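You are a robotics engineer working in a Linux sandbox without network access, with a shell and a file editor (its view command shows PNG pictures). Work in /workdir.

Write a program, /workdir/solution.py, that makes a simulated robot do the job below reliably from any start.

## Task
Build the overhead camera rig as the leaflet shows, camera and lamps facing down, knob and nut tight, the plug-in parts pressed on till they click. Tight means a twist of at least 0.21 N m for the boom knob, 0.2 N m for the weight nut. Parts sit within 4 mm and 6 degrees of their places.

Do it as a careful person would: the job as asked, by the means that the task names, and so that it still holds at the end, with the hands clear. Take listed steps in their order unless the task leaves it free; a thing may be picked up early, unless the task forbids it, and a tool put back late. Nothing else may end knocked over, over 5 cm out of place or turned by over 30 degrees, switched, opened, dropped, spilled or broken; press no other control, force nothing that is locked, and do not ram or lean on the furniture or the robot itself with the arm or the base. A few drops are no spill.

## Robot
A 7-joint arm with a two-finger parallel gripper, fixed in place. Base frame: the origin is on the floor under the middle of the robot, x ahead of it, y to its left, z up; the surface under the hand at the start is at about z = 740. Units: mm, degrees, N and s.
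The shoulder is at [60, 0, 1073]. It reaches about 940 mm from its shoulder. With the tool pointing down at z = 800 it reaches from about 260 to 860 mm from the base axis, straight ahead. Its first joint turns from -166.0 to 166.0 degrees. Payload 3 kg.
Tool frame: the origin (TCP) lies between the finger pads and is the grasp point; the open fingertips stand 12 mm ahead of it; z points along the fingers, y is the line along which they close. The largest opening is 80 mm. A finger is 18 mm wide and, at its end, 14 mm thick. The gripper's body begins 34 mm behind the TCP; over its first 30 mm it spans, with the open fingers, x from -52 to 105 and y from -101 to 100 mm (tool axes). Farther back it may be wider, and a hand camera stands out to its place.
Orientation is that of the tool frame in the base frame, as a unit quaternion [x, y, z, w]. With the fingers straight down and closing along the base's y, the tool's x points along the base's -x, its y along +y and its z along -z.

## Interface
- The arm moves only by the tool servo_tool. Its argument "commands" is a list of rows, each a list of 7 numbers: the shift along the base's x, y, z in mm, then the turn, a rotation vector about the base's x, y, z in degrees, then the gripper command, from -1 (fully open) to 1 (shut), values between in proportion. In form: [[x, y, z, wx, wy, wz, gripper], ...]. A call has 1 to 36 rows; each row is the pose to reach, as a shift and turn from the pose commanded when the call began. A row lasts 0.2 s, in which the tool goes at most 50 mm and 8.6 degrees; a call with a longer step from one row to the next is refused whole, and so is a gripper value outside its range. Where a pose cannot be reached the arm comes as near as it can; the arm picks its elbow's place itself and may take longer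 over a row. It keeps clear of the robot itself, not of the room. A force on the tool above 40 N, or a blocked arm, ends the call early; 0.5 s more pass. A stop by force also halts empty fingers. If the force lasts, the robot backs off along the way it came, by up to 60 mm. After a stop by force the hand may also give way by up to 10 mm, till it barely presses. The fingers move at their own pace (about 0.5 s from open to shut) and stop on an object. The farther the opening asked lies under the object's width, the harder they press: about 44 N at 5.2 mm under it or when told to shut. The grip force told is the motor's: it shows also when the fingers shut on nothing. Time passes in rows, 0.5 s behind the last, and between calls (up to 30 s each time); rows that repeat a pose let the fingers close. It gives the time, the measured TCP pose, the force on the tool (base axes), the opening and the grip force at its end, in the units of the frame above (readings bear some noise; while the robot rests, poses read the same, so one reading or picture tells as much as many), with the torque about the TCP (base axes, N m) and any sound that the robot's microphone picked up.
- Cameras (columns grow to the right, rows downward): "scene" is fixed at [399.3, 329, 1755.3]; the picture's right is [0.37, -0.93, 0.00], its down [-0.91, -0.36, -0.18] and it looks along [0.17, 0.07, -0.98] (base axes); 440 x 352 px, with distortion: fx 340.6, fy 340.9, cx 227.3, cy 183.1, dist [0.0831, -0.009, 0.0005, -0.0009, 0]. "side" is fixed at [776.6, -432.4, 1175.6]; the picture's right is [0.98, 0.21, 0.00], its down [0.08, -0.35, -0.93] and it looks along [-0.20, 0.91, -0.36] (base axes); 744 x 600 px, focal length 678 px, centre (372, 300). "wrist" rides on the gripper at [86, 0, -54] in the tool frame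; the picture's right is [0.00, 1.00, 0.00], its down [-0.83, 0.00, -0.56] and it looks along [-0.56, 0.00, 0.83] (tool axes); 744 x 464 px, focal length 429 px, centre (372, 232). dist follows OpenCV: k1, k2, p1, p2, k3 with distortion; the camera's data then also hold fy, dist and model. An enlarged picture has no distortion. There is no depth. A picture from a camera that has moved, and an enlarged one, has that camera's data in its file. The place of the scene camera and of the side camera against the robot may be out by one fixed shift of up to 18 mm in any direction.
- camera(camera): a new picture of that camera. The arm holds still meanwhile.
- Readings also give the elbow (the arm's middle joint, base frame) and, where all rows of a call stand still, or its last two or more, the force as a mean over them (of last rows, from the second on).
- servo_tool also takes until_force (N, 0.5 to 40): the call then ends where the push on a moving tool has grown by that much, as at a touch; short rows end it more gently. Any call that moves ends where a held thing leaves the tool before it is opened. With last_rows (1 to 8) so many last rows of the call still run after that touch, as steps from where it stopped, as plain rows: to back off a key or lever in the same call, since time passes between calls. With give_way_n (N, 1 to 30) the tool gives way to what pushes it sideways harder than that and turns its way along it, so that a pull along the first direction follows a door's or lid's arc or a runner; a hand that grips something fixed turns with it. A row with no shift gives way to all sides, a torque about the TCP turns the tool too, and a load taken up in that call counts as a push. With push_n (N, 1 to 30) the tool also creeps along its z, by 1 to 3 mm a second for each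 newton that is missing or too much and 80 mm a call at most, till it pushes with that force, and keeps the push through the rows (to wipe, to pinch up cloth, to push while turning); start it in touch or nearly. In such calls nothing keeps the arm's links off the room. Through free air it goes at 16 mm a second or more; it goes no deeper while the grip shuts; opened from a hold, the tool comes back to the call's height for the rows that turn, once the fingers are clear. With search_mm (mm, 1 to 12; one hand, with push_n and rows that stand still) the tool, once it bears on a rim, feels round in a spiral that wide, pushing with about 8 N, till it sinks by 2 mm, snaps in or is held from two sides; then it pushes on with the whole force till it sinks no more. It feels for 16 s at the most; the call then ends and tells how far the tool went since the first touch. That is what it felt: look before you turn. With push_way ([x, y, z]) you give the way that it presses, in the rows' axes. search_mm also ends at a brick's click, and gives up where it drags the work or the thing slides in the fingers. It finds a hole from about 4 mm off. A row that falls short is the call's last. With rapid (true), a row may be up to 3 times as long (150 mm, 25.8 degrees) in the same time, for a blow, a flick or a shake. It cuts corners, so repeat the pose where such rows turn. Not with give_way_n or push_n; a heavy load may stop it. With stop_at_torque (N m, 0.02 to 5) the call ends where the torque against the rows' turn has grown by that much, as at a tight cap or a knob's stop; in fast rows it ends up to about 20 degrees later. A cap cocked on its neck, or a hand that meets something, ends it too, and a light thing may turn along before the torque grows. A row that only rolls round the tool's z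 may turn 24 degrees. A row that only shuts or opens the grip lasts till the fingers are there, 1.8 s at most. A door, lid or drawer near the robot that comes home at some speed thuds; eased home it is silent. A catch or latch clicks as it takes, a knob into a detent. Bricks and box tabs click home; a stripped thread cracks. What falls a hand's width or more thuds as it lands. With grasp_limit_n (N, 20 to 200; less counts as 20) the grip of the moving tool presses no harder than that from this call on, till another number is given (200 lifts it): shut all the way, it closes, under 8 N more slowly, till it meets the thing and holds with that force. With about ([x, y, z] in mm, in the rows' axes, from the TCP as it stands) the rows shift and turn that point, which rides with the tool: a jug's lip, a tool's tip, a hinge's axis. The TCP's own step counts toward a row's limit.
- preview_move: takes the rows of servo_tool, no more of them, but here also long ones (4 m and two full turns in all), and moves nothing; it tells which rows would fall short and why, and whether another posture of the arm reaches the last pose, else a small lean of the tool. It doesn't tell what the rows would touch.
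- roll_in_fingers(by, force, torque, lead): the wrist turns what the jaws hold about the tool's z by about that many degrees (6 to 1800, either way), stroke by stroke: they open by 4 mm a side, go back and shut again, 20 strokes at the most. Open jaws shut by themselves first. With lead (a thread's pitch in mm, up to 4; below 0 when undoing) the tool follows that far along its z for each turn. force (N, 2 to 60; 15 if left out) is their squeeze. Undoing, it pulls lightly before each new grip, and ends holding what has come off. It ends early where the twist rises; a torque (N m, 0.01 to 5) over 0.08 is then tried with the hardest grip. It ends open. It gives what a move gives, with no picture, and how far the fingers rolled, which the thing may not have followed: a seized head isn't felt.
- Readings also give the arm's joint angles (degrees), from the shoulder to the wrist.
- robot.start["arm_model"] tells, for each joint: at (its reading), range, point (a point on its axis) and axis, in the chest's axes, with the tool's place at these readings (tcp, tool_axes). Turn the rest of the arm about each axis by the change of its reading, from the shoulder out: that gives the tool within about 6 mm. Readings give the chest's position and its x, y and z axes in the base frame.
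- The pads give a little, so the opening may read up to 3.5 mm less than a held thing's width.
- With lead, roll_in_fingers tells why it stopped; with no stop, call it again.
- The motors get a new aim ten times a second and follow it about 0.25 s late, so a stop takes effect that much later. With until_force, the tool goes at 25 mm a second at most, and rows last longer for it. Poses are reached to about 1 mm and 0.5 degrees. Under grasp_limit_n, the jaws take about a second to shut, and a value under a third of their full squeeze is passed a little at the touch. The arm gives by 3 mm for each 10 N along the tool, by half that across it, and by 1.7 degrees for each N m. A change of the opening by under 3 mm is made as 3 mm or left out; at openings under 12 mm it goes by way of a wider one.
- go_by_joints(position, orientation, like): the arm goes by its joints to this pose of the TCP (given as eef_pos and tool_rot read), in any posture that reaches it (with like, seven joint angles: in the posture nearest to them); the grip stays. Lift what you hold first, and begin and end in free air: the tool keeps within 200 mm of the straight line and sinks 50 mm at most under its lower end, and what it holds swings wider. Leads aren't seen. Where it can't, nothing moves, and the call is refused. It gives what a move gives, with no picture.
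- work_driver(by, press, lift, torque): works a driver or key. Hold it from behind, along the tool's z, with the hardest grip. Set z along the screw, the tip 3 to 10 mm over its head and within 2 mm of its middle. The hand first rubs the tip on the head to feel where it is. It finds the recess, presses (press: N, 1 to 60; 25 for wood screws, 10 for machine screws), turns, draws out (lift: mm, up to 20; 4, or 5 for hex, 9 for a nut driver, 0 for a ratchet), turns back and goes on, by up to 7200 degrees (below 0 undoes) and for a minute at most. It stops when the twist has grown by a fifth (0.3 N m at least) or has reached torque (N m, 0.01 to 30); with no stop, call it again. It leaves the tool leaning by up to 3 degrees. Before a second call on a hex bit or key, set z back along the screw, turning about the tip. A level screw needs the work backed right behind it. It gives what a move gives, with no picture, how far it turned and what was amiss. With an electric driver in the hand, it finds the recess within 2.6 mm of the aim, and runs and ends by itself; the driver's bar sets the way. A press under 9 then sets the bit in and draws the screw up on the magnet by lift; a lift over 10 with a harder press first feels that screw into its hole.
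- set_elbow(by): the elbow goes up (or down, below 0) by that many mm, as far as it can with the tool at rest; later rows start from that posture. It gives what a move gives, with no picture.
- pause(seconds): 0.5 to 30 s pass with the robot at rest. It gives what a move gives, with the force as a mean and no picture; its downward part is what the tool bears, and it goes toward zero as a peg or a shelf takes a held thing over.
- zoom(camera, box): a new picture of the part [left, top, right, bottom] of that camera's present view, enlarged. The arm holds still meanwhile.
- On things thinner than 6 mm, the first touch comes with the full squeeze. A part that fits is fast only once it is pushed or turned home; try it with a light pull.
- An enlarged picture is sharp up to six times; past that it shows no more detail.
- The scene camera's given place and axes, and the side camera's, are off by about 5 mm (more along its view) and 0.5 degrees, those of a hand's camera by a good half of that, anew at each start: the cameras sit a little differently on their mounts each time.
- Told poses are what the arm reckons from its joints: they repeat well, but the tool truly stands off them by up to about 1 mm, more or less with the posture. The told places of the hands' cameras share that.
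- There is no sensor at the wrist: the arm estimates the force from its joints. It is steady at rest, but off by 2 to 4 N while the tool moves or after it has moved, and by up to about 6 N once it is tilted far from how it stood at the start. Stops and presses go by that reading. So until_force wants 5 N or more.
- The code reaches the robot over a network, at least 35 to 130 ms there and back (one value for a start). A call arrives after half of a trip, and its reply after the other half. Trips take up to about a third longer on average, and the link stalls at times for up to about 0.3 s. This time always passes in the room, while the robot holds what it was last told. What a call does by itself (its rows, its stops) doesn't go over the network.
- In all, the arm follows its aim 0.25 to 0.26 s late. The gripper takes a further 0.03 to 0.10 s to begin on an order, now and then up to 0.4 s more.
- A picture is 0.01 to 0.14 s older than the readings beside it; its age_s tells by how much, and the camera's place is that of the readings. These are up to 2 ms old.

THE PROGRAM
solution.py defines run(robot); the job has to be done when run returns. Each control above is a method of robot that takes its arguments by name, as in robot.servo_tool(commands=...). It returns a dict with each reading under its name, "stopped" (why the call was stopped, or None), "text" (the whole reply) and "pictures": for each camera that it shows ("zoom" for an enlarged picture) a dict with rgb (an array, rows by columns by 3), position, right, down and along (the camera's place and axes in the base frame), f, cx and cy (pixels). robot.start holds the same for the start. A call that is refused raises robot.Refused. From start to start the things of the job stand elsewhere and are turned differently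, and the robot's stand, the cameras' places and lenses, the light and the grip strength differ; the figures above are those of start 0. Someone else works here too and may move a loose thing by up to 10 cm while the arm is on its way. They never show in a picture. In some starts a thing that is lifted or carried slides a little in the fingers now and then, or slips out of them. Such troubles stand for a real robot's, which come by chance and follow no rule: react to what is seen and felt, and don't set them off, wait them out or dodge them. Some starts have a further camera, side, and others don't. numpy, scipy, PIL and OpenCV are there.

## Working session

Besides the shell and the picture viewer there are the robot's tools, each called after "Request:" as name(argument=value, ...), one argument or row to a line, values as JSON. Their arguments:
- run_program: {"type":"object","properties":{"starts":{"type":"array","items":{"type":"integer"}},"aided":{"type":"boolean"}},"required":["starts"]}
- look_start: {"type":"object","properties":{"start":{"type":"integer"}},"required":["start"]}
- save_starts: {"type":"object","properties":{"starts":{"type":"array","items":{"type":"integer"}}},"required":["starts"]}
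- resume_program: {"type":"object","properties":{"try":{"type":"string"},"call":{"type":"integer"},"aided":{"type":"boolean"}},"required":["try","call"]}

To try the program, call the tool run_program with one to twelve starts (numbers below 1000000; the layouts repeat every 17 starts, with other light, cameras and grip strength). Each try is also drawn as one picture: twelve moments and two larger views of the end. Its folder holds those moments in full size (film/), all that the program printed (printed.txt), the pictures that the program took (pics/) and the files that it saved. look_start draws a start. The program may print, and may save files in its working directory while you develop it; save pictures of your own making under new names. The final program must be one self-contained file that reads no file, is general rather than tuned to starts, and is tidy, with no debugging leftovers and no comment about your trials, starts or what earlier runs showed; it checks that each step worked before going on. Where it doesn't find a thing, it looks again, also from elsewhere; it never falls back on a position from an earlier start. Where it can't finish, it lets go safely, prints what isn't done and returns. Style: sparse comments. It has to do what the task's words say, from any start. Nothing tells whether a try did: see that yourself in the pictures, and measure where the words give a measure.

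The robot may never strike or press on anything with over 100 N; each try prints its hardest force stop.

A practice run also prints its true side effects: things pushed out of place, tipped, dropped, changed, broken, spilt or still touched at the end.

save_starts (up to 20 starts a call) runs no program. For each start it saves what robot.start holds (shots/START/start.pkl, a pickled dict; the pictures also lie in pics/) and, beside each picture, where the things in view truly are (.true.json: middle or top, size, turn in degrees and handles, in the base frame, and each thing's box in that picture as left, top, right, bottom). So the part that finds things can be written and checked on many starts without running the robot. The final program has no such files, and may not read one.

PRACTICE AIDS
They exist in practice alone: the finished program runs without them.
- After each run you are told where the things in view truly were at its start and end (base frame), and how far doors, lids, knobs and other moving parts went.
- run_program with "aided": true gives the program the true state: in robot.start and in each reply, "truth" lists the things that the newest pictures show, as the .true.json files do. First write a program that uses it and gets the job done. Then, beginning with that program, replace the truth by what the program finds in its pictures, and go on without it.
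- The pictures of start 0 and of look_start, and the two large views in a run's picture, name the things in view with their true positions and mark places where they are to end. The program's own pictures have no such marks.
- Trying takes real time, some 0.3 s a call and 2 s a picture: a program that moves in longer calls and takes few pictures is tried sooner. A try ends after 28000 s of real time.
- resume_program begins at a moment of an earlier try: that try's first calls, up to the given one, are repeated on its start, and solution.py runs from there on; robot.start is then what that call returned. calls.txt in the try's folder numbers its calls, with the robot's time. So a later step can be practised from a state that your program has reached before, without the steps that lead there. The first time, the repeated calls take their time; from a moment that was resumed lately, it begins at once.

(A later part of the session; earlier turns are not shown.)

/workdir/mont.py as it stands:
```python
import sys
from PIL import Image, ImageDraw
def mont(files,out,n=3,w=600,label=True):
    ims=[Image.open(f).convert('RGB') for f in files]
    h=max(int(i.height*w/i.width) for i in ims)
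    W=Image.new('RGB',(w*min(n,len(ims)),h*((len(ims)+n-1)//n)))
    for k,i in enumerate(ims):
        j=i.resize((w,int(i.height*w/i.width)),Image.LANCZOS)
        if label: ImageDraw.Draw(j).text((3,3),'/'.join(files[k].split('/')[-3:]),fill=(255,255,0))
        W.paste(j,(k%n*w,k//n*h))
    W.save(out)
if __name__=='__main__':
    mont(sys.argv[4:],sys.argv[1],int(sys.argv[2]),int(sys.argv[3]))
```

Request:
run_program(
  starts=[18,19,22,24,25,26,29,30,31,33],
  aided=true,
)

```text
start 18: the program ran to its end; ended at 12 s after 14 calls; force stops 0; side effects: none; picture: runs/007_start18/film.png
truly, at the start (base frame, mm): rig base middle [646.0, 520.0, 761.0], turned 152.0 degrees; boom arm middle [822.0, 324.0, 768.0], turned -44.0 degrees; counterweight middle [432.0, 587.0, 745.0], turned -31.0 degrees; counterweight middle [448.0, 473.0, 745.0], turned -50.0 degrees; counterweight middle [374.0, 450.0, 745.0], turned -141.0 degrees; small camera middle [502.0, 247.0, 761.0], turned -83.0 degrees; puck lamp middle [382.0, 543.0, 755.0], turned -32.0 degrees; puck lamp middle [582.0, 647.0, 755.0], turned 13.0 degrees; thick pole middle [348.0, 351.0, 753.0], turned -34.0 degrees; thin pole middle [499.0, 565.0, 796.0], turned -51.0 degrees; boom knob middle [762.0, 174.0, 749.0], turned 107.0 degrees; weight nut middle [687.0, 184.0, 748.0], turned -127.0 degrees; camera battery middle [535.0, 333.0, 749.0], turned 133.0 degrees; plug-in microphone middle [659.0, 63.0, 750.0], turned -88.0 degrees; foam windshield middle [797.0, 131.0, 755.0], turned -125.0 degrees
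truly, at the end (base frame, mm): rig base middle [646.0, 520.0, 761.0], turned 152.0 degrees; boom arm middle [822.0, 324.0, 768.0], turned -44.0 degrees; counterweight middle [432.0, 587.0, 745.0], turned -31.0 degrees; counterweight middle [448.0, 473.0, 745.0], turned -50.0 degrees; counterweight middle [374.0, 450.0, 745.0], turned -141.0 degrees; small camera middle [502.0, 247.0, 761.0], turned -83.0 degrees; puck lamp middle [382.0, 543.0, 755.0], turned -32.0 degrees; puck lamp middle [582.0, 647.0, 755.0], turned 13.0 degrees; thick pole middle [348.0, 351.0, 753.0], turned -34.0 degrees; thin pole middle [499.0, 565.0, 796.0], turned -51.0 degrees; boom knob middle [762.0, 174.0, 749.0], turned 107.0 degrees; weight nut middle [687.0, 184.0, 748.0], turned -127.0 degrees; camera battery middle [535.0, 333.0, 749.0], turned 133.0 degrees; plug-in microphone middle [659.0, 63.0, 750.0], turned -88.0 degrees; foam windshield middle [797.0, 131.0, 755.0], turned -125.0 degrees
aim [555.33711914 382.49241437 740.        ] 37.67481923580538
[ 529.61303077  -19.06833326 1150.        ] 1.9 0.9943332672119141 {'stopped': None, 'time': 1.9, 'eef_pos': [529.6, -19.7, 1149.5], 'tool_rot': [0.02, 0.997, 0.001, -0.068], 'contact_force': [1.7, -2.7, -2.0], 'ft_torque': [0.13, 0.18, -0.13], 'opening': 80.1, 'finger_force': 0.0, 'joint angles': [-4.6, -11.2, 2.1, 118.1, 0.3, 81.0, -0.4], 'elbow': [79.8, 0.8, 1399.0]}
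[ 432.00134099  287.25424679 1150.        ] 2.3 1.1257874965667725 {'stopped': None, 'time': 5.5, 'eef_pos': [431.0, 287.4, 1149.8], 'tool_rot': [-0.321, 0.944, -0.023, -0.064], 'contact_force': [0.8, -2.8, -1.0], 'ft_torque': [0.31, 0.02, -0.06], 'opening': 0.0, 'finger_force': 27.9, 'joint angles': [36.0, -11.3, 1.6, 118.2, 0.2, 80.9, -0.1], 'elbow': [73.9, 13.0, 1398.8]}
[ 160.32608943  459.16737229 1150.        ] 2.0999999999999996 1.0693786144256592 {'stopped': None, 'time': 7.6, 'eef_pos': [159.4, 459.3, 1149.3], 'tool_rot': [-0.627, 0.776, -0.044, -0.055], 'contact_force': [2.2, -2.3, 0.2], 'ft_torque': [0.22, 0.0, -0.03], 'opening': 0.0, 'finger_force': 28.4, 'joint angles': [75.0, -11.0, 2.5, 117.8, 0.4, 81.3, -0.4], 'elbow': [61.9, 21.0, 1399.0]}

start 19: the program ran to its end; ended at 13 s after 14 calls; force stops 0; side effects: none; picture: runs/007_start19/film.png
truly, at the start (base frame, mm): rig base middle [638.0, -125.0, 761.0], turned -90.0 degrees; boom arm middle [758.0, -252.0, 768.0], turned -90.0 degrees; counterweight middle [622.0, -336.0, 745.0], turned 76.0 degrees; counterweight middle [702.0, -3.0, 745.0], turned 15.0 degrees; counterweight middle [783.0, 28.0, 745.0], turned -11.0 degrees; small camera middle [410.0, -385.0, 761.0], turned -18.0 degrees; puck lamp middle [605.0, -12.0, 755.0], turned 35.0 degrees; puck lamp middle [537.0, 163.0, 755.0], turned 64.0 degrees; thick pole middle [532.0, -73.0, 753.0], turned 83.0 degrees; thin pole middle [868.0, 105.0, 796.0], turned -92.0 degrees; boom knob middle [677.0, 109.0, 749.0], turned -116.0 degrees; weight nut middle [545.0, 57.0, 748.0], turned 34.0 degrees; camera battery middle [804.0, -82.0, 749.0], turned 123.0 degrees; plug-in microphone middle [561.0, -271.0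, 750.0], turned 14.0 degrees; foam windshield middle [514.0, -409.0, 755.0], turned 153.0 degrees
truly, at the end (base frame, mm): rig base middle [638.0, -125.0, 761.0], turned -90.0 degrees; boom arm middle [758.0, -252.0, 768.0], turned -90.0 degrees; counterweight middle [622.0, -336.0, 745.0], turned 76.0 degrees; counterweight middle [702.0, -3.0, 745.0], turned 15.0 degrees; counterweight middle [783.0, 28.0, 745.0], turned -11.0 degrees; small camera middle [410.0, -385.0, 761.0], turned -18.0 degrees; puck lamp middle [605.0, -12.0, 755.0], turned 35.0 degrees; puck lamp middle [537.0, 163.0, 755.0], turned 64.0 degrees; thick pole middle [532.0, -73.0, 753.0], turned 83.0 degrees; thin pole middle [868.0, 105.0, 796.0], turned -92.0 degrees; boom knob middle [677.0, 109.0, 749.0], turned -116.0 degrees; weight nut middle [545.0, 57.0, 748.0], turned 34.0 degrees; camera battery middle [804.0, -82.0, 749.0], turned 123.0 degrees; plug-in microphone middle [561.0, -271.0, 750.0], turned 14.0 degrees; foam windshield middle [514.0, -409.0, 755.0], turned 153.0 degrees
aim [663.63687211 -80.94333656 740.        ] -7.637391234988811
[ 376.69555414 -347.2807596  1150.        ] 1.9 1.0119683742523193 {'stopped': None, 'time': 1.9, 'eef_pos': [375.8, -347.9, 1150.1], 'tool_rot': [0.403, 0.913, 0.028, -0.064], 'contact_force': [1.6, 0.1, -0.8], 'ft_torque': [0.19, 0.31, 0.06], 'opening': 79.9, 'finger_force': 0.1, 'joint angles': [-46.6, -11.1, -1.1, 117.9, -0.2, 81.2, 0.0], 'elbow': [72.9, -15.9, 1398.8]}
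[ 525.83063876  -62.46451785 1150.        ] 2.8 1.372253179550171 {'stopped': None, 'time': 6.1, 'eef_pos': [525.6, -62.6, 1149.7], 'tool_rot': [0.068, 0.995, 0.006, -0.069], 'contact_force': [2.1, 0.4, -0.6], 'ft_torque': [-0.12, 0.1, 0.13], 'opening': 0.0, 'finger_force': 23.4, 'joint angles': [-9.2, -11.2, 1.4, 118.0, 0.3, 81.1, -0.1], 'elbow': [80.2, -0.8, 1399.0]}
[ 456.99839038  251.57956602 1150.        ] 2.0999999999999996 1.069589614868164 {'stopped': None, 'time': 8.2, 'eef_pos': [456.6, 251.4, 1149.8], 'tool_rot': [-0.278, 0.958, -0.019, -0.067], 'contact_force': [1.3, -0.4, -0.7], 'ft_torque': [0.16, 0.39, 0.1], 'opening': 0.0, 'finger_force': 23.2, 'joint angles': [30.8, -11.1, 1.4, 117.9, 0.3, 81.2, -0.2], 'elbow': [76.1, 11.8, 1399.1]}

start 22: the program ran to its end; ended at 14 s after 14 calls; force stops 0; side effects: none; picture: runs/007_start22/film.png
truly, at the start (base frame, mm): rig base middle [765.0, -23.0, 761.0], turned -68.0 degrees; boom arm middle [755.0, -262.0, 768.0], turned -90.0 degrees; counterweight middle [618.0, 19.0, 745.0], turned -132.0 degrees; counterweight middle [364.0, 44.0, 745.0], turned 17.0 degrees; counterweight middle [553.0, 98.0, 745.0], turned 92.0 degrees; small camera middle [584.0, -72.0, 761.0], turned 129.0 degrees; puck lamp middle [713.0, 179.0, 755.0], turned -27.0 degrees; puck lamp middle [835.0, 138.0, 755.0], turned -173.0 degrees; thick pole middle [531.0, 219.0, 753.0], turned -164.0 degrees; thin pole middle [705.0, 116.0, 796.0], turned -69.0 degrees; boom knob middle [541.0, -235.0, 749.0], turned 119.0 degrees; weight nut middle [640.0, 108.0, 748.0], turned 91.0 degrees; camera battery middle [516.0, -374.0, 749.0], turned -178.0 degrees; plug-in microphone middle [460.0, -83.0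, 750.0], turned 51.0 degrees; foam windshield middle [662.0, -491.0, 755.0], turned -147.0 degrees
truly, at the end (base frame, mm): rig base middle [765.0, -23.0, 761.0], turned -68.0 degrees; boom arm middle [755.0, -262.0, 768.0], turned -90.0 degrees; counterweight middle [618.0, 19.0, 745.0], turned -132.0 degrees; counterweight middle [364.0, 44.0, 745.0], turned 17.0 degrees; counterweight middle [553.0, 98.0, 745.0], turned 92.0 degrees; small camera middle [584.0, -72.0, 761.0], turned 129.0 degrees; puck lamp middle [713.0, 179.0, 755.0], turned -27.0 degrees; puck lamp middle [835.0, 138.0, 755.0], turned -173.0 degrees; thick pole middle [531.0, 219.0, 753.0], turned -164.0 degrees; thin pole middle [705.0, 116.0, 796.0], turned -69.0 degrees; boom knob middle [541.0, -235.0, 749.0], turned 119.0 degrees; weight nut middle [640.0, 108.0, 748.0], turned 91.0 degrees; camera battery middle [516.0, -374.0, 749.0], turned -178.0 degrees; plug-in microphone middle [460.0, -83.0, 750.0], turned 51.0 degrees; foam windshield middle [662.0, -491.0, 755.0], turned -147.0 degrees
aim [660.4456381  -48.05978273 740.        ] -4.57620930447253
[ 394.78924229 -329.87295016 1150.        ] 3.6 1.7058227062225342 {'stopped': None, 'time': 3.6, 'eef_pos': [394.5, -330.3, 1150.3], 'tool_rot': [0.377, 0.924, 0.025, -0.063], 'contact_force': [1.2, 0.7, -0.2], 'ft_torque': [-0.09, 0.07, 0.0], 'opening': 80.1, 'finger_force': 0.0, 'joint angles': [-44.9, -11.2, 0.3, 118.0, 0.0, 81.0, -0.2], 'elbow': [74.2, -12.8, 1399.0]}
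[ 528.50168381  -37.49896361 1150.        ] 2.2 1.0533366203308105 {'stopped': None, 'time': 7.2, 'eef_pos': [528.7, -36.8, 1149.5], 'tool_rot': [0.04, 0.997, 0.004, -0.071], 'contact_force': [-0.2, -0.7, 0.2], 'ft_torque': [0.01, -0.03, 0.11], 'opening': 0.0, 'finger_force': 31.3, 'joint angles': [-7.2, -10.9, 2.4, 117.7, 0.5, 81.4, -0.4], 'elbow': [81.1, 0.9, 1398.9]}
[ 442.99698065  272.42120477 1150.        ] 2.3 1.0048768520355225 {'stopped': None, 'time': 9.5, 'eef_pos': [442.4, 273.2, 1150.2], 'tool_rot': [-0.304, 0.95, -0.022, -0.069], 'contact_force': [0.5, -0.1, 1.2], 'ft_torque': [0.08, 0.07, -0.14], 'opening': 0.0, 'finger_force': 31.5, 'joint angles': [33.7, -10.9, 1.7, 117.6, 0.3, 81.6, -0.2], 'elbow': [76.0, 14.2, 1399.0]}

start 24: the program ran to its end; ended at 14 s after 14 calls; force stops 0; side effects: none; picture: runs/007_start24/film.png
truly, at the start (base frame, mm): rig base middle [588.0, 286.0, 761.0], turned 51.0 degrees; boom arm middle [810.0, 354.0, 768.0], turned -47.0 degrees; counterweight middle [418.0, 192.0, 745.0], turned 39.0 degrees; counterweight middle [483.0, 384.0, 745.0], turned 114.0 degrees; counterweight middle [671.0, 472.0, 745.0], turned 4.0 degrees; small camera middle [845.0, 37.0, 761.0], turned -11.0 degrees; puck lamp middle [417.0, 558.0, 755.0], turned -48.0 degrees; puck lamp middle [394.0, 490.0, 755.0], turned -163.0 degrees; thick pole middle [583.0, 539.0, 753.0], turned -164.0 degrees; thin pole middle [474.0, 587.0, 796.0], turned -76.0 degrees; boom knob middle [926.0, 167.0, 749.0], turned 86.0 degrees; weight nut middle [324.0, 358.0, 748.0], turned -71.0 degrees; camera battery middle [800.0, 162.0, 749.0], turned -172.0 degrees; plug-in microphone middle [607.0, 111.0, 750.0], turned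 -90.0 degrees; foam windshield middle [647.0, 194.0, 755.0], turned -68.0 degrees
truly, at the end (base frame, mm): rig base middle [588.0, 286.0, 761.0], turned 51.0 degrees; boom arm middle [810.0, 354.0, 768.0], turned -47.0 degrees; counterweight middle [418.0, 192.0, 745.0], turned 39.0 degrees; counterweight middle [483.0, 384.0, 745.0], turned 114.0 degrees; counterweight middle [671.0, 472.0, 745.0], turned 4.0 degrees; small camera middle [845.0, 37.0, 761.0], turned -11.0 degrees; puck lamp middle [417.0, 558.0, 755.0], turned -48.0 degrees; puck lamp middle [394.0, 490.0, 755.0], turned -163.0 degrees; thick pole middle [583.0, 539.0, 753.0], turned -164.0 degrees; thin pole middle [474.0, 587.0, 796.0], turned -76.0 degrees; boom knob middle [926.0, 167.0, 749.0], turned 86.0 degrees; weight nut middle [324.0, 358.0, 748.0], turned -71.0 degrees; camera battery middle [800.0, 162.0, 749.0], turned -172.0 degrees; plug-in microphone middle [607.0, 111.0, 750.0], turned -90.0 degrees; foam windshield middle [647.0, 194.0, 755.0], turned -68.0 degrees
aim [644.71285638 346.97513081 740.        ] 30.6853663375669
[ 523.80277256  -76.07225622 1150.        ] 3.2 1.611586332321167 {'stopped': None, 'time': 3.2, 'eef_pos': [523.8, -76.1, 1150.4], 'tool_rot': [0.082, 0.994, 0.005, -0.071], 'contact_force': [-1.7, 0.7, 0.0], 'ft_torque': [-0.13, -0.3, -0.05], 'opening': 80.0, 'finger_force': 0.2, 'joint angles': [-9.2, -11.1, -0.1, 117.7, -0.1, 81.4, 0.1], 'elbow': [79.9, -3.0, 1398.8]}
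[ 464.19184036  239.85194639 1150.        ] 2.2 1.0196404457092285 {'stopped': None, 'time': 6.8, 'eef_pos': [463.4, 240.3, 1150.1], 'tool_rot': [-0.263, 0.962, -0.02, -0.068], 'contact_force': [-0.3, 1.0, 0.5], 'ft_torque': [-0.15, -0.25, -0.07], 'opening': 0.0, 'finger_force': 28.3, 'joint angles': [28.7, -11.1, 2.0, 117.8, 0.2, 81.3, -0.1], 'elbow': [76.0, 11.8, 1399.0]}
[ 215.45505397  443.54675762 1150.        ] 2.3999999999999995 1.0286619663238525 {'stopped': None, 'time': 9.2, 'eef_pos': [215.3, 443.4, 1150.5], 'tool_rot': [-0.577, 0.814, -0.04, -0.059], 'contact_force': [-1.3, 2.3, -1.2], 'ft_torque': [-0.27, -0.29, 0.02], 'opening': 0.0, 'finger_force': 28.1, 'joint angles': [68.0, -11.1, 2.4, 117.8, 0.6, 81.4, -0.5], 'elbow': [64.1, 20.0, 1398.9]}

start 25: the program ran to its end; ended at 14 s after 14 calls; force stops 0; side effects: none; picture: runs/007_start25/film.png
truly, at the start (base frame, mm): rig base middle [292.0, -610.0, 761.0], turned -135.0 degrees; boom arm middle [297.0, -801.0, 768.0], turned -134.0 degrees; counterweight middle [415.0, -490.0, 745.0], turned -156.0 degrees; counterweight middle [503.0, -648.0, 745.0], turned -9.0 degrees; counterweight middle [250.0, -417.0, 745.0], turned -41.0 degrees; small camera middle [90.0, -652.0, 761.0], turned 148.0 degrees; puck lamp middle [531.0, -424.0, 755.0], turned 161.0 degrees; puck lamp middle [524.0, -556.0, 755.0], turned 19.0 degrees; thick pole middle [473.0, -703.0, 753.0], turned -152.0 degrees; thin pole middle [593.0, -469.0, 796.0], turned -105.0 degrees; boom knob middle [149.0, -715.0, 749.0], turned -127.0 degrees; weight nut middle [632.0, -576.0, 748.0], turned -29.0 degrees; camera battery middle [92.0, -780.0, 749.0], turned -145.0 degrees; plug-in microphone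 middle [219.0, -686.0, 750.0], turned -28.0 degrees; foam windshield middle [-9.0, -753.0, 755.0], turned 117.0 degrees
truly, at the end (base frame, mm): rig base middle [292.0, -610.0, 761.0], turned -135.0 degrees; boom arm middle [297.0, -801.0, 768.0], turned -134.0 degrees; counterweight middle [415.0, -490.0, 745.0], turned -156.0 degrees; counterweight middle [503.0, -648.0, 745.0], turned -9.0 degrees; counterweight middle [250.0, -417.0, 745.0], turned -41.0 degrees; small camera middle [90.0, -652.0, 761.0], turned 148.0 degrees; puck lamp middle [531.0, -424.0, 755.0], turned 161.0 degrees; puck lamp middle [524.0, -556.0, 755.0], turned 19.0 degrees; thick pole middle [473.0, -703.0, 753.0], turned -152.0 degrees; thin pole middle [593.0, -469.0, 796.0], turned -105.0 degrees; boom knob middle [149.0, -715.0, 749.0], turned -127.0 degrees; weight nut middle [632.0, -576.0, 748.0], turned -29.0 degrees; camera battery middle [92.0, -780.0, 749.0], turned -145.0 degrees; plug-in microphone middle [219.0, -686.0, 750.0], turned -28.0 degrees; foam windshield middle [-9.0, -753.0, 755.0], turned 117.0 degrees
aim [ 358.8551688  -660.08312015  740.        ] -65.64117707437256
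[ -66.71761766 -452.59545443 1150.        ] 2.4 1.2396397590637207 {'stopped': None, 'time': 2.4, 'eef_pos': [-67.4, -452.6, 1150.5], 'tool_rot': [0.794, 0.603, 0.058, -0.043], 'contact_force': [1.0, -1.2, -0.8], 'ft_torque': [0.39, 0.11, -0.25], 'opening': 80.0, 'finger_force': 0.0, 'joint angles': [-103.9, -10.9, -1.7, 117.5, -0.2, 81.7, 0.1], 'elbow': [53.1, -19.8, 1399.0]}
[ 253.85142346 -428.16074741 1150.        ] 2.8999999999999995 1.3858864307403564 {'stopped': None, 'time': 6.6, 'eef_pos': [253.1, -428.2, 1150.0], 'tool_rot': [0.542, 0.838, 0.038, -0.061], 'contact_force': [0.2, -1.2, -0.3], 'ft_torque': [0.23, 0.05, -0.28], 'opening': 0.0, 'finger_force': 28.3, 'joint angles': [-67.9, -11.0, 2.0, 117.7, 0.3, 81.5, -0.2], 'elbow': [70.0, -18.2, 1399.0]}
[ 483.71522912 -203.3848682  1150.        ] 2.0999999999999996 1.0017938613891602 {'stopped': None, 'time': 8.7, 'eef_pos': [483.3, -203.4, 1149.8], 'tool_rot': [0.221, 0.973, 0.014, -0.067], 'contact_force': [-0.5, -0.5, 0.0], 'ft_torque': [0.07, -0.02, -0.11], 'opening': 0.0, 'finger_force': 27.4, 'joint angles': [-26.9, -11.3, 1.2, 118.1, 0.1, 81.0, -0.2], 'elbow': [78.0, -7.1, 1398.9]}

start 26: the program ran to its end; ended at 15 s after 14 calls; force stops 0; side effects: none; picture: runs/007_start26/film.png
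truly, at the start (base frame, mm): rig base middle [861.0, -19.0, 761.0], turned 91.0 degrees; boom arm middle [848.0, -235.0, 768.0], turned -86.0 degrees; counterweight middle [649.0, 11.0, 745.0], turned -132.0 degrees; counterweight middle [672.0, -107.0, 745.0], turned -178.0 degrees; counterweight middle [541.0, 93.0, 745.0], turned -21.0 degrees; small camera middle [626.0, -204.0, 761.0], turned -98.0 degrees; puck lamp middle [656.0, 143.0, 755.0], turned 130.0 degrees; puck lamp middle [521.0, -187.0, 755.0], turned 13.0 degrees; thick pole middle [747.0, 132.0, 753.0], turned -93.0 degrees; thin pole middle [810.0, 82.0, 796.0], turned -100.0 degrees; boom knob middle [626.0, -443.0, 749.0], turned -34.0 degrees; weight nut middle [871.0, 146.0, 748.0], turned -90.0 degrees; camera battery middle [558.0, -320.0, 749.0], turned -78.0 degrees; plug-in microphone middle [738.0, -508.0, 750.0], turned 91.0 degrees; foam windshield middle [683.0, -305.0, 755.0], turned 43.0 degrees
truly, at the end (base frame, mm): rig base middle [861.0, -19.0, 761.0], turned 91.0 degrees; boom arm middle [848.0, -235.0, 768.0], turned -86.0 degrees; counterweight middle [649.0, 11.0, 745.0], turned -132.0 degrees; counterweight middle [672.0, -107.0, 745.0], turned -178.0 degrees; counterweight middle [541.0, 93.0, 745.0], turned -21.0 degrees; small camera middle [626.0, -204.0, 761.0], turned -98.0 degrees; puck lamp middle [656.0, 143.0, 755.0], turned 130.0 degrees; puck lamp middle [521.0, -187.0, 755.0], turned 13.0 degrees; thick pole middle [747.0, 132.0, 753.0], turned -93.0 degrees; thin pole middle [810.0, 82.0, 796.0], turned -100.0 degrees; boom knob middle [626.0, -443.0, 749.0], turned -34.0 degrees; weight nut middle [871.0, 146.0, 748.0], turned -90.0 degrees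; camera battery middle [558.0, -320.0, 749.0], turned -78.0 degrees; plug-in microphone middle [738.0, -508.0, 750.0], turned 91.0 degrees; foam windshield middle [683.0, -305.0, 755.0], turned 43.0 degrees
aim [ 697.32288944 -102.25153495  740.        ] -9.114807950099902
[ 367.63635841 -355.33065022 1150.        ] 2.0 0.9923584461212158 {'stopped': None, 'time': 2.0, 'eef_pos': [367.9, -355.2, 1150.7], 'tool_rot': [0.416, 0.907, 0.028, -0.064], 'contact_force': [1.6, -1.6, -1.5], 'ft_torque': [0.13, 0.24, -0.06], 'opening': 80.1, 'finger_force': 0.0, 'joint angles': [-50.1, -11.1, 0.9, 117.8, 0.1, 81.3, 0.1], 'elbow': [74.1, -15.1, 1399.2]}
[ 524.06526216  -74.45423059 1150.        ] 3.1 1.3960888385772705 {'stopped': None, 'time': 6.5, 'eef_pos': [523.4, -75.1, 1149.7], 'tool_rot': [0.079, 0.994, 0.006, -0.069], 'contact_force': [0.6, -0.6, -3.2], 'ft_torque': [-0.05, 0.2, -0.1], 'opening': 0.0, 'finger_force': 33.8, 'joint angles': [-10.4, -11.2, 1.1, 118.1, 0.3, 81.1, -0.3], 'elbow': [79.1, -1.9, 1398.9]}
[ 463.35287224  241.26015099 1150.        ] 2.4000000000000004 1.0911951065063477 {'stopped': None, 'time': 8.9, 'eef_pos': [463.2, 240.7, 1149.9], 'tool_rot': [-0.266, 0.961, -0.021, -0.067], 'contact_force': [-0.3, -1.7, -1.4], 'ft_torque': [0.3, -0.07, 0.06], 'opening': 0.0, 'finger_force': 33.4, 'joint angles': [28.3, -11.1, 2.5, 117.8, 0.2, 81.4, -0.3], 'elbow': [76.0, 13.0, 1399.1]}

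start 29: the program ran to its end; ended at 15 s after 14 calls; force stops 0; side effects: none; picture: runs/007_start29/film.png
truly, at the start (base frame, mm): rig base middle [545.0, 402.0, 761.0], turned -42.0 degrees; boom arm middle [717.0, 449.0, 768.0], turned -48.0 degrees; counterweight middle [397.0, 354.0, 745.0], turned 98.0 degrees; counterweight middle [485.0, 235.0, 745.0], turned 22.0 degrees; counterweight middle [589.0, 249.0, 745.0], turned 17.0 degrees; small camera middle [726.0, 123.0, 761.0], turned 164.0 degrees; puck lamp middle [377.0, 611.0, 755.0], turned -160.0 degrees; puck lamp middle [433.0, 792.0, 755.0], turned -70.0 degrees; thick pole middle [522.0, 666.0, 753.0], turned 46.0 degrees; thin pole middle [369.0, 693.0, 796.0], turned -35.0 degrees; boom knob middle [614.0, 603.0, 749.0], turned 98.0 degrees; weight nut middle [650.0, 279.0, 748.0], turned -79.0 degrees; camera battery middle [498.0, 548.0, 749.0], turned 134.0 degrees; plug-in microphone middle [396.0, 194.0, 750.0], turned 13.0 degrees; foam windshield middle [629.0, 202.0, 755.0], turned 176.0 degrees
truly, at the end (base frame, mm): rig base middle [545.0, 402.0, 761.0], turned -42.0 degrees; boom arm middle [717.0, 449.0, 768.0], turned -48.0 degrees; counterweight middle [397.0, 354.0, 745.0], turned 98.0 degrees; counterweight middle [485.0, 235.0, 745.0], turned 22.0 degrees; counterweight middle [589.0, 249.0, 745.0], turned 17.0 degrees; small camera middle [726.0, 123.0, 761.0], turned 164.0 degrees; puck lamp middle [377.0, 611.0, 755.0], turned -160.0 degrees; puck lamp middle [433.0, 792.0, 755.0], turned -70.0 degrees; thick pole middle [522.0, 666.0, 753.0], turned 46.0 degrees; thin pole middle [369.0, 693.0, 796.0], turned -35.0 degrees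; boom knob middle [614.0, 603.0, 749.0], turned 98.0 degrees; weight nut middle [650.0, 279.0, 748.0], turned -79.0 degrees; camera battery middle [498.0, 548.0, 749.0], turned 134.0 degrees; plug-in microphone middle [396.0, 194.0, 750.0], turned 13.0 degrees; foam windshield middle [629.0, 202.0, 755.0], turned 176.0 degrees
aim [490.33717352 418.09216441 740.        ] 44.17313251249088
[ 528.75389411   34.20214547 1150.        ] 2.6 1.4310705661773682 {'stopped': None, 'time': 2.6, 'eef_pos': [528.8, 33.4, 1149.4], 'tool_rot': [-0.036, 0.997, -0.001, -0.07], 'contact_force': [-0.4, 0.7, -0.6], 'ft_torque': [0.01, 0.16, 0.11], 'opening': 79.9, 'finger_force': 0.0, 'joint angles': [4.8, -11.0, -0.7, 117.9, -0.1, 81.3, 0.0], 'elbow': [79.9, 1.0, 1399.0]}
[ 397.10160044  327.50955861 1150.        ] 2.9000000000000004 1.4534332752227783 {'stopped': None, 'time': 6.9, 'eef_pos': [397.6, 327.3, 1150.5], 'tool_rot': [-0.375, 0.924, -0.026, -0.066], 'contact_force': [0.3, -0.9, -0.4], 'ft_torque': [0.21, 0.13, -0.12], 'opening': 0.0, 'finger_force': 31.2, 'joint angles': [42.3, -11.0, 1.6, 117.6, 0.3, 81.5, -0.4], 'elbow': [74.0, 16.1, 1399.1]}
[ 107.71572145  467.57160941 1150.        ] 2.299999999999999 1.0912909507751465 {'stopped': None, 'time': 9.2, 'eef_pos': [107.9, 467.1, 1150.0], 'tool_rot': [-0.668, 0.741, -0.047, -0.049], 'contact_force': [1.0, -0.1, -1.5], 'ft_torque': [0.15, 0.24, -0.01], 'opening': 0.0, 'finger_force': 31.4, 'joint angles': [81.4, -11.3, 2.5, 118.1, 0.3, 81.0, -0.2], 'elbow': [58.9, 18.9, 1399.2]}

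start 30: the program ran to its end; ended at 13 s after 14 calls; force stops 0; side effects: none; picture: runs/007_start30/film.png
truly, at the start (base frame, mm): rig base middle [638.0, -225.0, 761.0], turned -90.0 degrees; boom arm middle [758.0, -352.0, 768.0], turned -90.0 degrees; counterweight middle [757.0, -169.0, 745.0], turned -93.0 degrees; counterweight middle [819.0, 18.0, 745.0], turned -26.0 degrees; counterweight middle [451.0, 68.0, 745.0], turned -113.0 degrees; small camera middle [465.0, -254.0, 761.0], turned 164.0 degrees; puck lamp middle [690.0, -87.0, 755.0], turned -112.0 degrees; puck lamp middle [433.0, -174.0, 755.0], turned -28.0 degrees; thick pole middle [675.0, 41.0, 753.0], turned 135.0 degrees; thin pole middle [756.0, 44.0, 796.0], turned -92.0 degrees; boom knob middle [561.0, -356.0, 749.0], turned 12.0 degrees; weight nut middle [594.0, -93.0, 748.0], turned 121.0 degrees; camera battery middle [544.0, -92.0, 749.0], turned 101.0 degrees; plug-in microphone middle [703.0, -593.0, 750.0], turned 135.0 degrees; foam windshield middle [491.0, -179.0, 755.0], turned 172.0 degrees
truly, at the end (base frame, mm): rig base middle [638.0, -225.0, 761.0], turned -90.0 degrees; boom arm middle [758.0, -352.0, 768.0], turned -90.0 degrees; counterweight middle [757.0, -169.0, 745.0], turned -93.0 degrees; counterweight middle [819.0, 18.0, 745.0], turned -26.0 degrees; counterweight middle [451.0, 68.0, 745.0], turned -113.0 degrees; small camera middle [465.0, -254.0, 761.0], turned 164.0 degrees; puck lamp middle [690.0, -87.0, 755.0], turned -112.0 degrees; puck lamp middle [433.0, -174.0, 755.0], turned -28.0 degrees; thick pole middle [675.0, 41.0, 753.0], turned 135.0 degrees; thin pole middle [756.0, 44.0, 796.0], turned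 -92.0 degrees; boom knob middle [561.0, -356.0, 749.0], turned 12.0 degrees; weight nut middle [594.0, -93.0, 748.0], turned 121.0 degrees; camera battery middle [544.0, -92.0, 749.0], turned 101.0 degrees; plug-in microphone middle [703.0, -593.0, 750.0], turned 135.0 degrees; foam windshield middle [491.0, -179.0, 755.0], turned 172.0 degrees
aim [ 743.48436304 -150.84373975  740.        ] -12.445567730909076
[ 346.47198305 -372.60408335 1150.        ] 2.9 1.4877173900604248 {'stopped': None, 'time': 2.9, 'eef_pos': [346.3, -372.6, 1150.0], 'tool_rot': [0.442, 0.894, 0.032, -0.062], 'contact_force': [-0.2, -0.3, -1.2], 'ft_torque': [0.03, 0.11, -0.05], 'opening': 80.0, 'finger_force': 0.1, 'joint angles': [-49.4, -11.1, -2.9, 117.9, -0.4, 81.2, 0.6], 'elbow': [70.0, -17.9, 1399.0]}
[ 518.95555882 -101.2906463  1150.        ] 2.2 1.026338815689087 {'stopped': None, 'time': 6.5, 'eef_pos': [519.1, -101.0, 1149.9], 'tool_rot': [0.109, 0.992, 0.007, -0.068], 'contact_force': [-0.9, -0.3, 0.9], 'ft_torque': [-0.01, -0.11, -0.02], 'opening': 0.0, 'finger_force': 28.2, 'joint angles': [-14.0, -11.2, 1.5, 118.0, 0.2, 81.0, 0.0], 'elbow': [80.0, -2.9, 1399.0]}
[ 476.68872789  217.41780987 1150.        ] 2.0999999999999996 1.0551199913024902 {'stopped': None, 'time': 8.6, 'eef_pos': [476.4, 217.5, 1150.4], 'tool_rot': [-0.238, 0.969, -0.018, -0.067], 'contact_force': [-0.3, 0.9, 0.8], 'ft_torque': [-0.1, -0.03, 0.02], 'opening': 0.0, 'finger_force': 27.7, 'joint angles': [27.0, -11.1, 0.6, 117.8, -0.1, 81.3, 0.0], 'elbow': [77.1, 10.1, 1398.9]}

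start 31: the program ran to its end; ended at 15 s after 14 calls; force stops 0; side effects: none; picture: runs/007_start31/film.png
truly, at the start (base frame, mm): rig base middle [576.0, -210.0, 761.0], turned -13.0 degrees; boom arm middle [758.0, -302.0, 768.0], turned -90.0 degrees; counterweight middle [788.0, -110.0, 745.0], turned 155.0 degrees; counterweight middle [440.0, 68.0, 745.0], turned 30.0 degrees; counterweight middle [425.0, -68.0, 745.0], turned 165.0 degrees; small camera middle [538.0, -71.0, 761.0], turned 13.0 degrees; puck lamp middle [696.0, -111.0, 755.0], turned 5.0 degrees; puck lamp middle [583.0, 36.0, 755.0], turned 71.0 degrees; thick pole middle [853.0, 103.0, 753.0], turned 140.0 degrees; thin pole middle [652.0, 59.0, 796.0], turned -128.0 degrees; boom knob middle [638.0, -498.0, 749.0], turned -38.0 degrees; weight nut middle [826.0, -31.0, 748.0], turned -7.0 degrees; camera battery middle [478.0, -413.0, 749.0], turned 47.0 degrees; plug-in microphone middle [559.0, -418.0, 750.0], turned 163.0 degrees; foam windshield middle [809.0, -467.0, 755.0], turned 105.0 degrees
truly, at the end (base frame, mm): rig base middle [576.0, -210.0, 761.0], turned -13.0 degrees; boom arm middle [758.0, -302.0, 768.0], turned -90.0 degrees; counterweight middle [788.0, -110.0, 745.0], turned 155.0 degrees; counterweight middle [440.0, 68.0, 745.0], turned 30.0 degrees; counterweight middle [425.0, -68.0, 745.0], turned 165.0 degrees; small camera middle [538.0, -71.0, 761.0], turned 13.0 degrees; puck lamp middle [696.0, -111.0, 755.0], turned 5.0 degrees; puck lamp middle [583.0, 36.0, 755.0], turned 71.0 degrees; thick pole middle [853.0, 103.0, 753.0], turned 140.0 degrees; thin pole middle [652.0, 59.0, 796.0], turned -128.0 degrees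; boom knob middle [638.0, -498.0, 749.0], turned -38.0 degrees; weight nut middle [826.0, -31.0, 748.0], turned -7.0 degrees; camera battery middle [478.0, -413.0, 749.0], turned 47.0 degrees; plug-in microphone middle [559.0, -418.0, 750.0], turned 163.0 degrees; foam windshield middle [809.0, -467.0, 755.0], turned 105.0 degrees
aim [ 579.17055624 -112.62494869  740.        ] -12.239668149557625
[ 347.80912998 -371.57220657 1150.        ] 2.4 1.2220845222473145 {'stopped': None, 'time': 2.4, 'eef_pos': [347.7, -371.0, 1150.0], 'tool_rot': [0.439, 0.896, 0.031, -0.063], 'contact_force': [0.4, -0.7, 1.1], 'ft_torque': [0.32, -0.24, 0.04], 'opening': 80.1, 'finger_force': 0.0, 'joint angles': [-50.7, -11.2, -1.4, 118.0, -0.3, 81.2, 0.2], 'elbow': [71.0, -16.0, 1398.9]}
[ 519.31659519  -99.64068136 1150.        ] 3.0000000000000004 1.3936171531677246 {'stopped': None, 'time': 6.9, 'eef_pos': [518.9, -100.3, 1149.6], 'tool_rot': [0.109, 0.992, 0.008, -0.069], 'contact_force': [1.3, -2.0, 2.2], 'ft_torque': [0.32, 0.0, 0.02], 'opening': 0.0, 'finger_force': 27.0, 'joint angles': [-14.3, -11.2, 1.8, 118.0, 0.3, 81.2, -0.1], 'elbow': [80.1, -2.2, 1398.9]}
[ 475.90472078  218.91382605 1150.        ] 2.299999999999999 1.0982697010040283 {'stopped': None, 'time': 9.2, 'eef_pos': [475.3, 219.0, 1149.8], 'tool_rot': [-0.239, 0.969, -0.015, -0.068], 'contact_force': [-0.1, -0.3, 0.7], 'ft_torque': [0.32, -0.24, -0.25], 'opening': 0.0, 'finger_force': 27.2, 'joint angles': [26.3, -11.2, 1.3, 118.0, 0.4, 81.2, -0.2], 'elbow': [77.1, 10.0, 1399.1]}

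start 33: the program ran to its end; ended at 13 s after 14 calls; force stops 0; side effects: none; picture: runs/007_start33/film.png
truly, at the start (base frame, mm): rig base middle [575.0, 398.0, 761.0], turned -45.0 degrees; boom arm middle [746.0, 410.0, 768.0], turned -45.0 degrees; counterweight middle [262.0, 340.0, 745.0], turned 138.0 degrees; counterweight middle [560.0, 530.0, 745.0], turned -44.0 degrees; counterweight middle [382.0, 476.0, 745.0], turned -179.0 degrees; small camera middle [515.0, 281.0, 761.0], turned 43.0 degrees; puck lamp middle [440.0, 668.0, 755.0], turned 176.0 degrees; puck lamp middle [345.0, 541.0, 755.0], turned 87.0 degrees; thick pole middle [617.0, 618.0, 753.0], turned 3.0 degrees; thin pole middle [490.0, 601.0, 796.0], turned -75.0 degrees; boom knob middle [582.0, 252.0, 749.0], turned -178.0 degrees; weight nut middle [457.0, 558.0, 748.0], turned -5.0 degrees; camera battery middle [563.0, 108.0, 749.0], turned -125.0 degrees; plug-in microphone middle [648.0, 263.0, 750.0], turned 152.0 degrees; foam windshield middle [745.0, 126.0, 755.0], turned -129.0 degrees
truly, at the end (base frame, mm): rig base middle [575.0, 398.0, 761.0], turned -45.0 degrees; boom arm middle [746.0, 410.0, 768.0], turned -45.0 degrees; counterweight middle [262.0, 340.0, 745.0], turned 138.0 degrees; counterweight middle [560.0, 530.0, 745.0], turned -44.0 degrees; counterweight middle [382.0, 476.0, 745.0], turned -179.0 degrees; small camera middle [515.0, 281.0, 761.0], turned 43.0 degrees; puck lamp middle [440.0, 668.0, 755.0], turned 176.0 degrees; puck lamp middle [345.0, 541.0, 755.0], turned 87.0 degrees; thick pole middle [617.0, 618.0, 753.0], turned 3.0 degrees; thin pole middle [490.0, 601.0, 796.0], turned -75.0 degrees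; boom knob middle [582.0, 252.0, 749.0], turned -178.0 degrees; weight nut middle [457.0, 558.0, 748.0], turned -5.0 degrees; camera battery middle [563.0, 108.0, 749.0], turned -125.0 degrees; plug-in microphone middle [648.0, 263.0, 750.0], turned 152.0 degrees; foam windshield middle [745.0, 126.0, 755.0], turned -129.0 degrees
aim [569.48217471 458.69796927 740.        ] 41.997401254151484
[ 529.71443219   16.38145878 1150.        ] 1.7 0.8829584121704102 {'stopped': None, 'time': 1.7, 'eef_pos': [529.8, 15.6, 1150.2], 'tool_rot': [-0.017, 0.997, -0.002, -0.07], 'contact_force': [-0.8, 0.2, 0.5], 'ft_torque': [0.06, -0.37, 0.16], 'opening': 80.1, 'finger_force': 0.1, 'joint angles': [3.1, -11.1, -1.1, 117.9, -0.2, 81.2, 0.2], 'elbow': [80.1, 0.1, 1399.0]}
[ 409.2923319   314.47554257 1150.        ] 2.1999999999999997 1.0185792446136475 {'stopped': None, 'time': 5.3, 'eef_pos': [409.2, 314.7, 1149.9], 'tool_rot': [-0.357, 0.932, -0.025, -0.064], 'contact_force': [-0.3, -1.9, -1.3], 'ft_torque': [0.48, -0.06, 0.08], 'opening': 0.0, 'finger_force': 24.2, 'joint angles': [39.6, -11.2, 2.3, 118.0, 0.3, 81.1, -0.2], 'elbow': [73.0, 15.1, 1398.9]}
[ 125.43246756  465.42302499 1150.        ] 2.8 1.2814617156982422 {'stopped': None, 'time': 8.1, 'eef_pos': [125.9, 465.5, 1149.8], 'tool_rot': [-0.655, 0.752, -0.046, -0.054], 'contact_force': [-1.1, -1.6, 0.6], 'ft_torque': [0.25, -0.21, -0.03], 'opening': 0.0, 'finger_force': 24.7, 'joint angles': [79.2, -11.0, 2.6, 117.7, 0.5, 81.5, -0.6], 'elbow': [60.2, 21.0, 1399.1]}
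```

```bash
cd /workdir; ls runs; cut -c1-420 runs/*_start18/printed.txt; grep -h aim runs/*/printed.txt | grep '^aim'; python3 mont.py /tmp/m.png 3 620 runs/*_start{18,26,30}/ov?.png runs/*_start18/fing*.png
```

```text
002_start0
003_start0
004_start10
005_start10
006_start10
007_start18
007_start19
007_start22
007_start24
007_start25
007_start26
007_start29
007_start30
007_start31
007_start33
aim [555.33711914 382.49241437 740.        ] 37.67481923580538
[ 529.61303077  -19.06833326 1150.        ] 1.9 0.9943332672119141 {'stopped': None, 'time': 1.9, 'eef_pos': [529.6, -19.7, 1149.5], 'tool_rot': [0.02, 0.997, 0.001, -0.068], 'contact_force': [1.7, -2.7, -2.0], 'ft_torque': [0.13, 0.18, -0.13], 'opening': 80.1, 'finger_force': 0.0, 'joint angles': [-4.6, -11.2, 2.1, 118.1, 0.3, 81.0, -0.4], 'elbow': [79.8, 0.8, 1399.0]}
[ 432.00134099  287.25424679 1150.        ] 2.3 1.1257874965667725 {'stopped': None, 'time': 5.5, 'eef_pos': [431.0, 287.4, 1149.8], 'tool_rot': [-0.321, 0.944, -0.023, -0.064], 'contact_force': [0.8, -2.8, -1.0], 'ft_torque': [0.31, 0.02, -0.06], 'opening': 0.0, 'finger_force': 27.9, 'joint angles': [36.0, -11.3, 1.6, 118.2, 0.2, 80.9, -0.1], 'elbow': [73.9, 13.0, 1398.8]}
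[ 160.32608943  459.16737229 1150.        ] 2.0999999999999996 1.0693786144256592 {'stopped': None, 'time': 7.6, 'eef_pos': [159.4, 459.3, 1149.3], 'tool_rot': [-0.627, 0.776, -0.044, -0.055], 'contact_force': [2.2, -2.3, 0.2], 'ft_torque': [0.22, 0.0, -0.03], 'opening': 0.0, 'finger_force': 28.4, 'joint angles': [75.0, -11.0, 2.5, 117.8, 0.4, 81.3, -0.4], 'elbow': [61.9, 21.0, 1399.0]}
aim [555.33711914 382.49241437 740.        ] 37.67481923580538
aim [663.63687211 -80.94333656 740.        ] -7.637391234988811
aim [660.4456381  -48.05978273 740.        ] -4.57620930447253
aim [644.71285638 346.97513081 740.        ] 30.6853663375669
aim [ 358.8551688  -660.08312015  740.        ] -65.64117707437256
aim [ 697.32288944 -102.25153495  740.        ] -9.114807950099902
aim [490.33717352 418.09216441 740.        ] 44.17313251249088
aim [ 743.48436304 -150.84373975  740.        ] -12.445567730909076
aim [ 579.17055624 -112.62494869  740.        ] -12.239668149557625
aim [569.48217471 458.69796927 740.        ] 41.997401254151484
```

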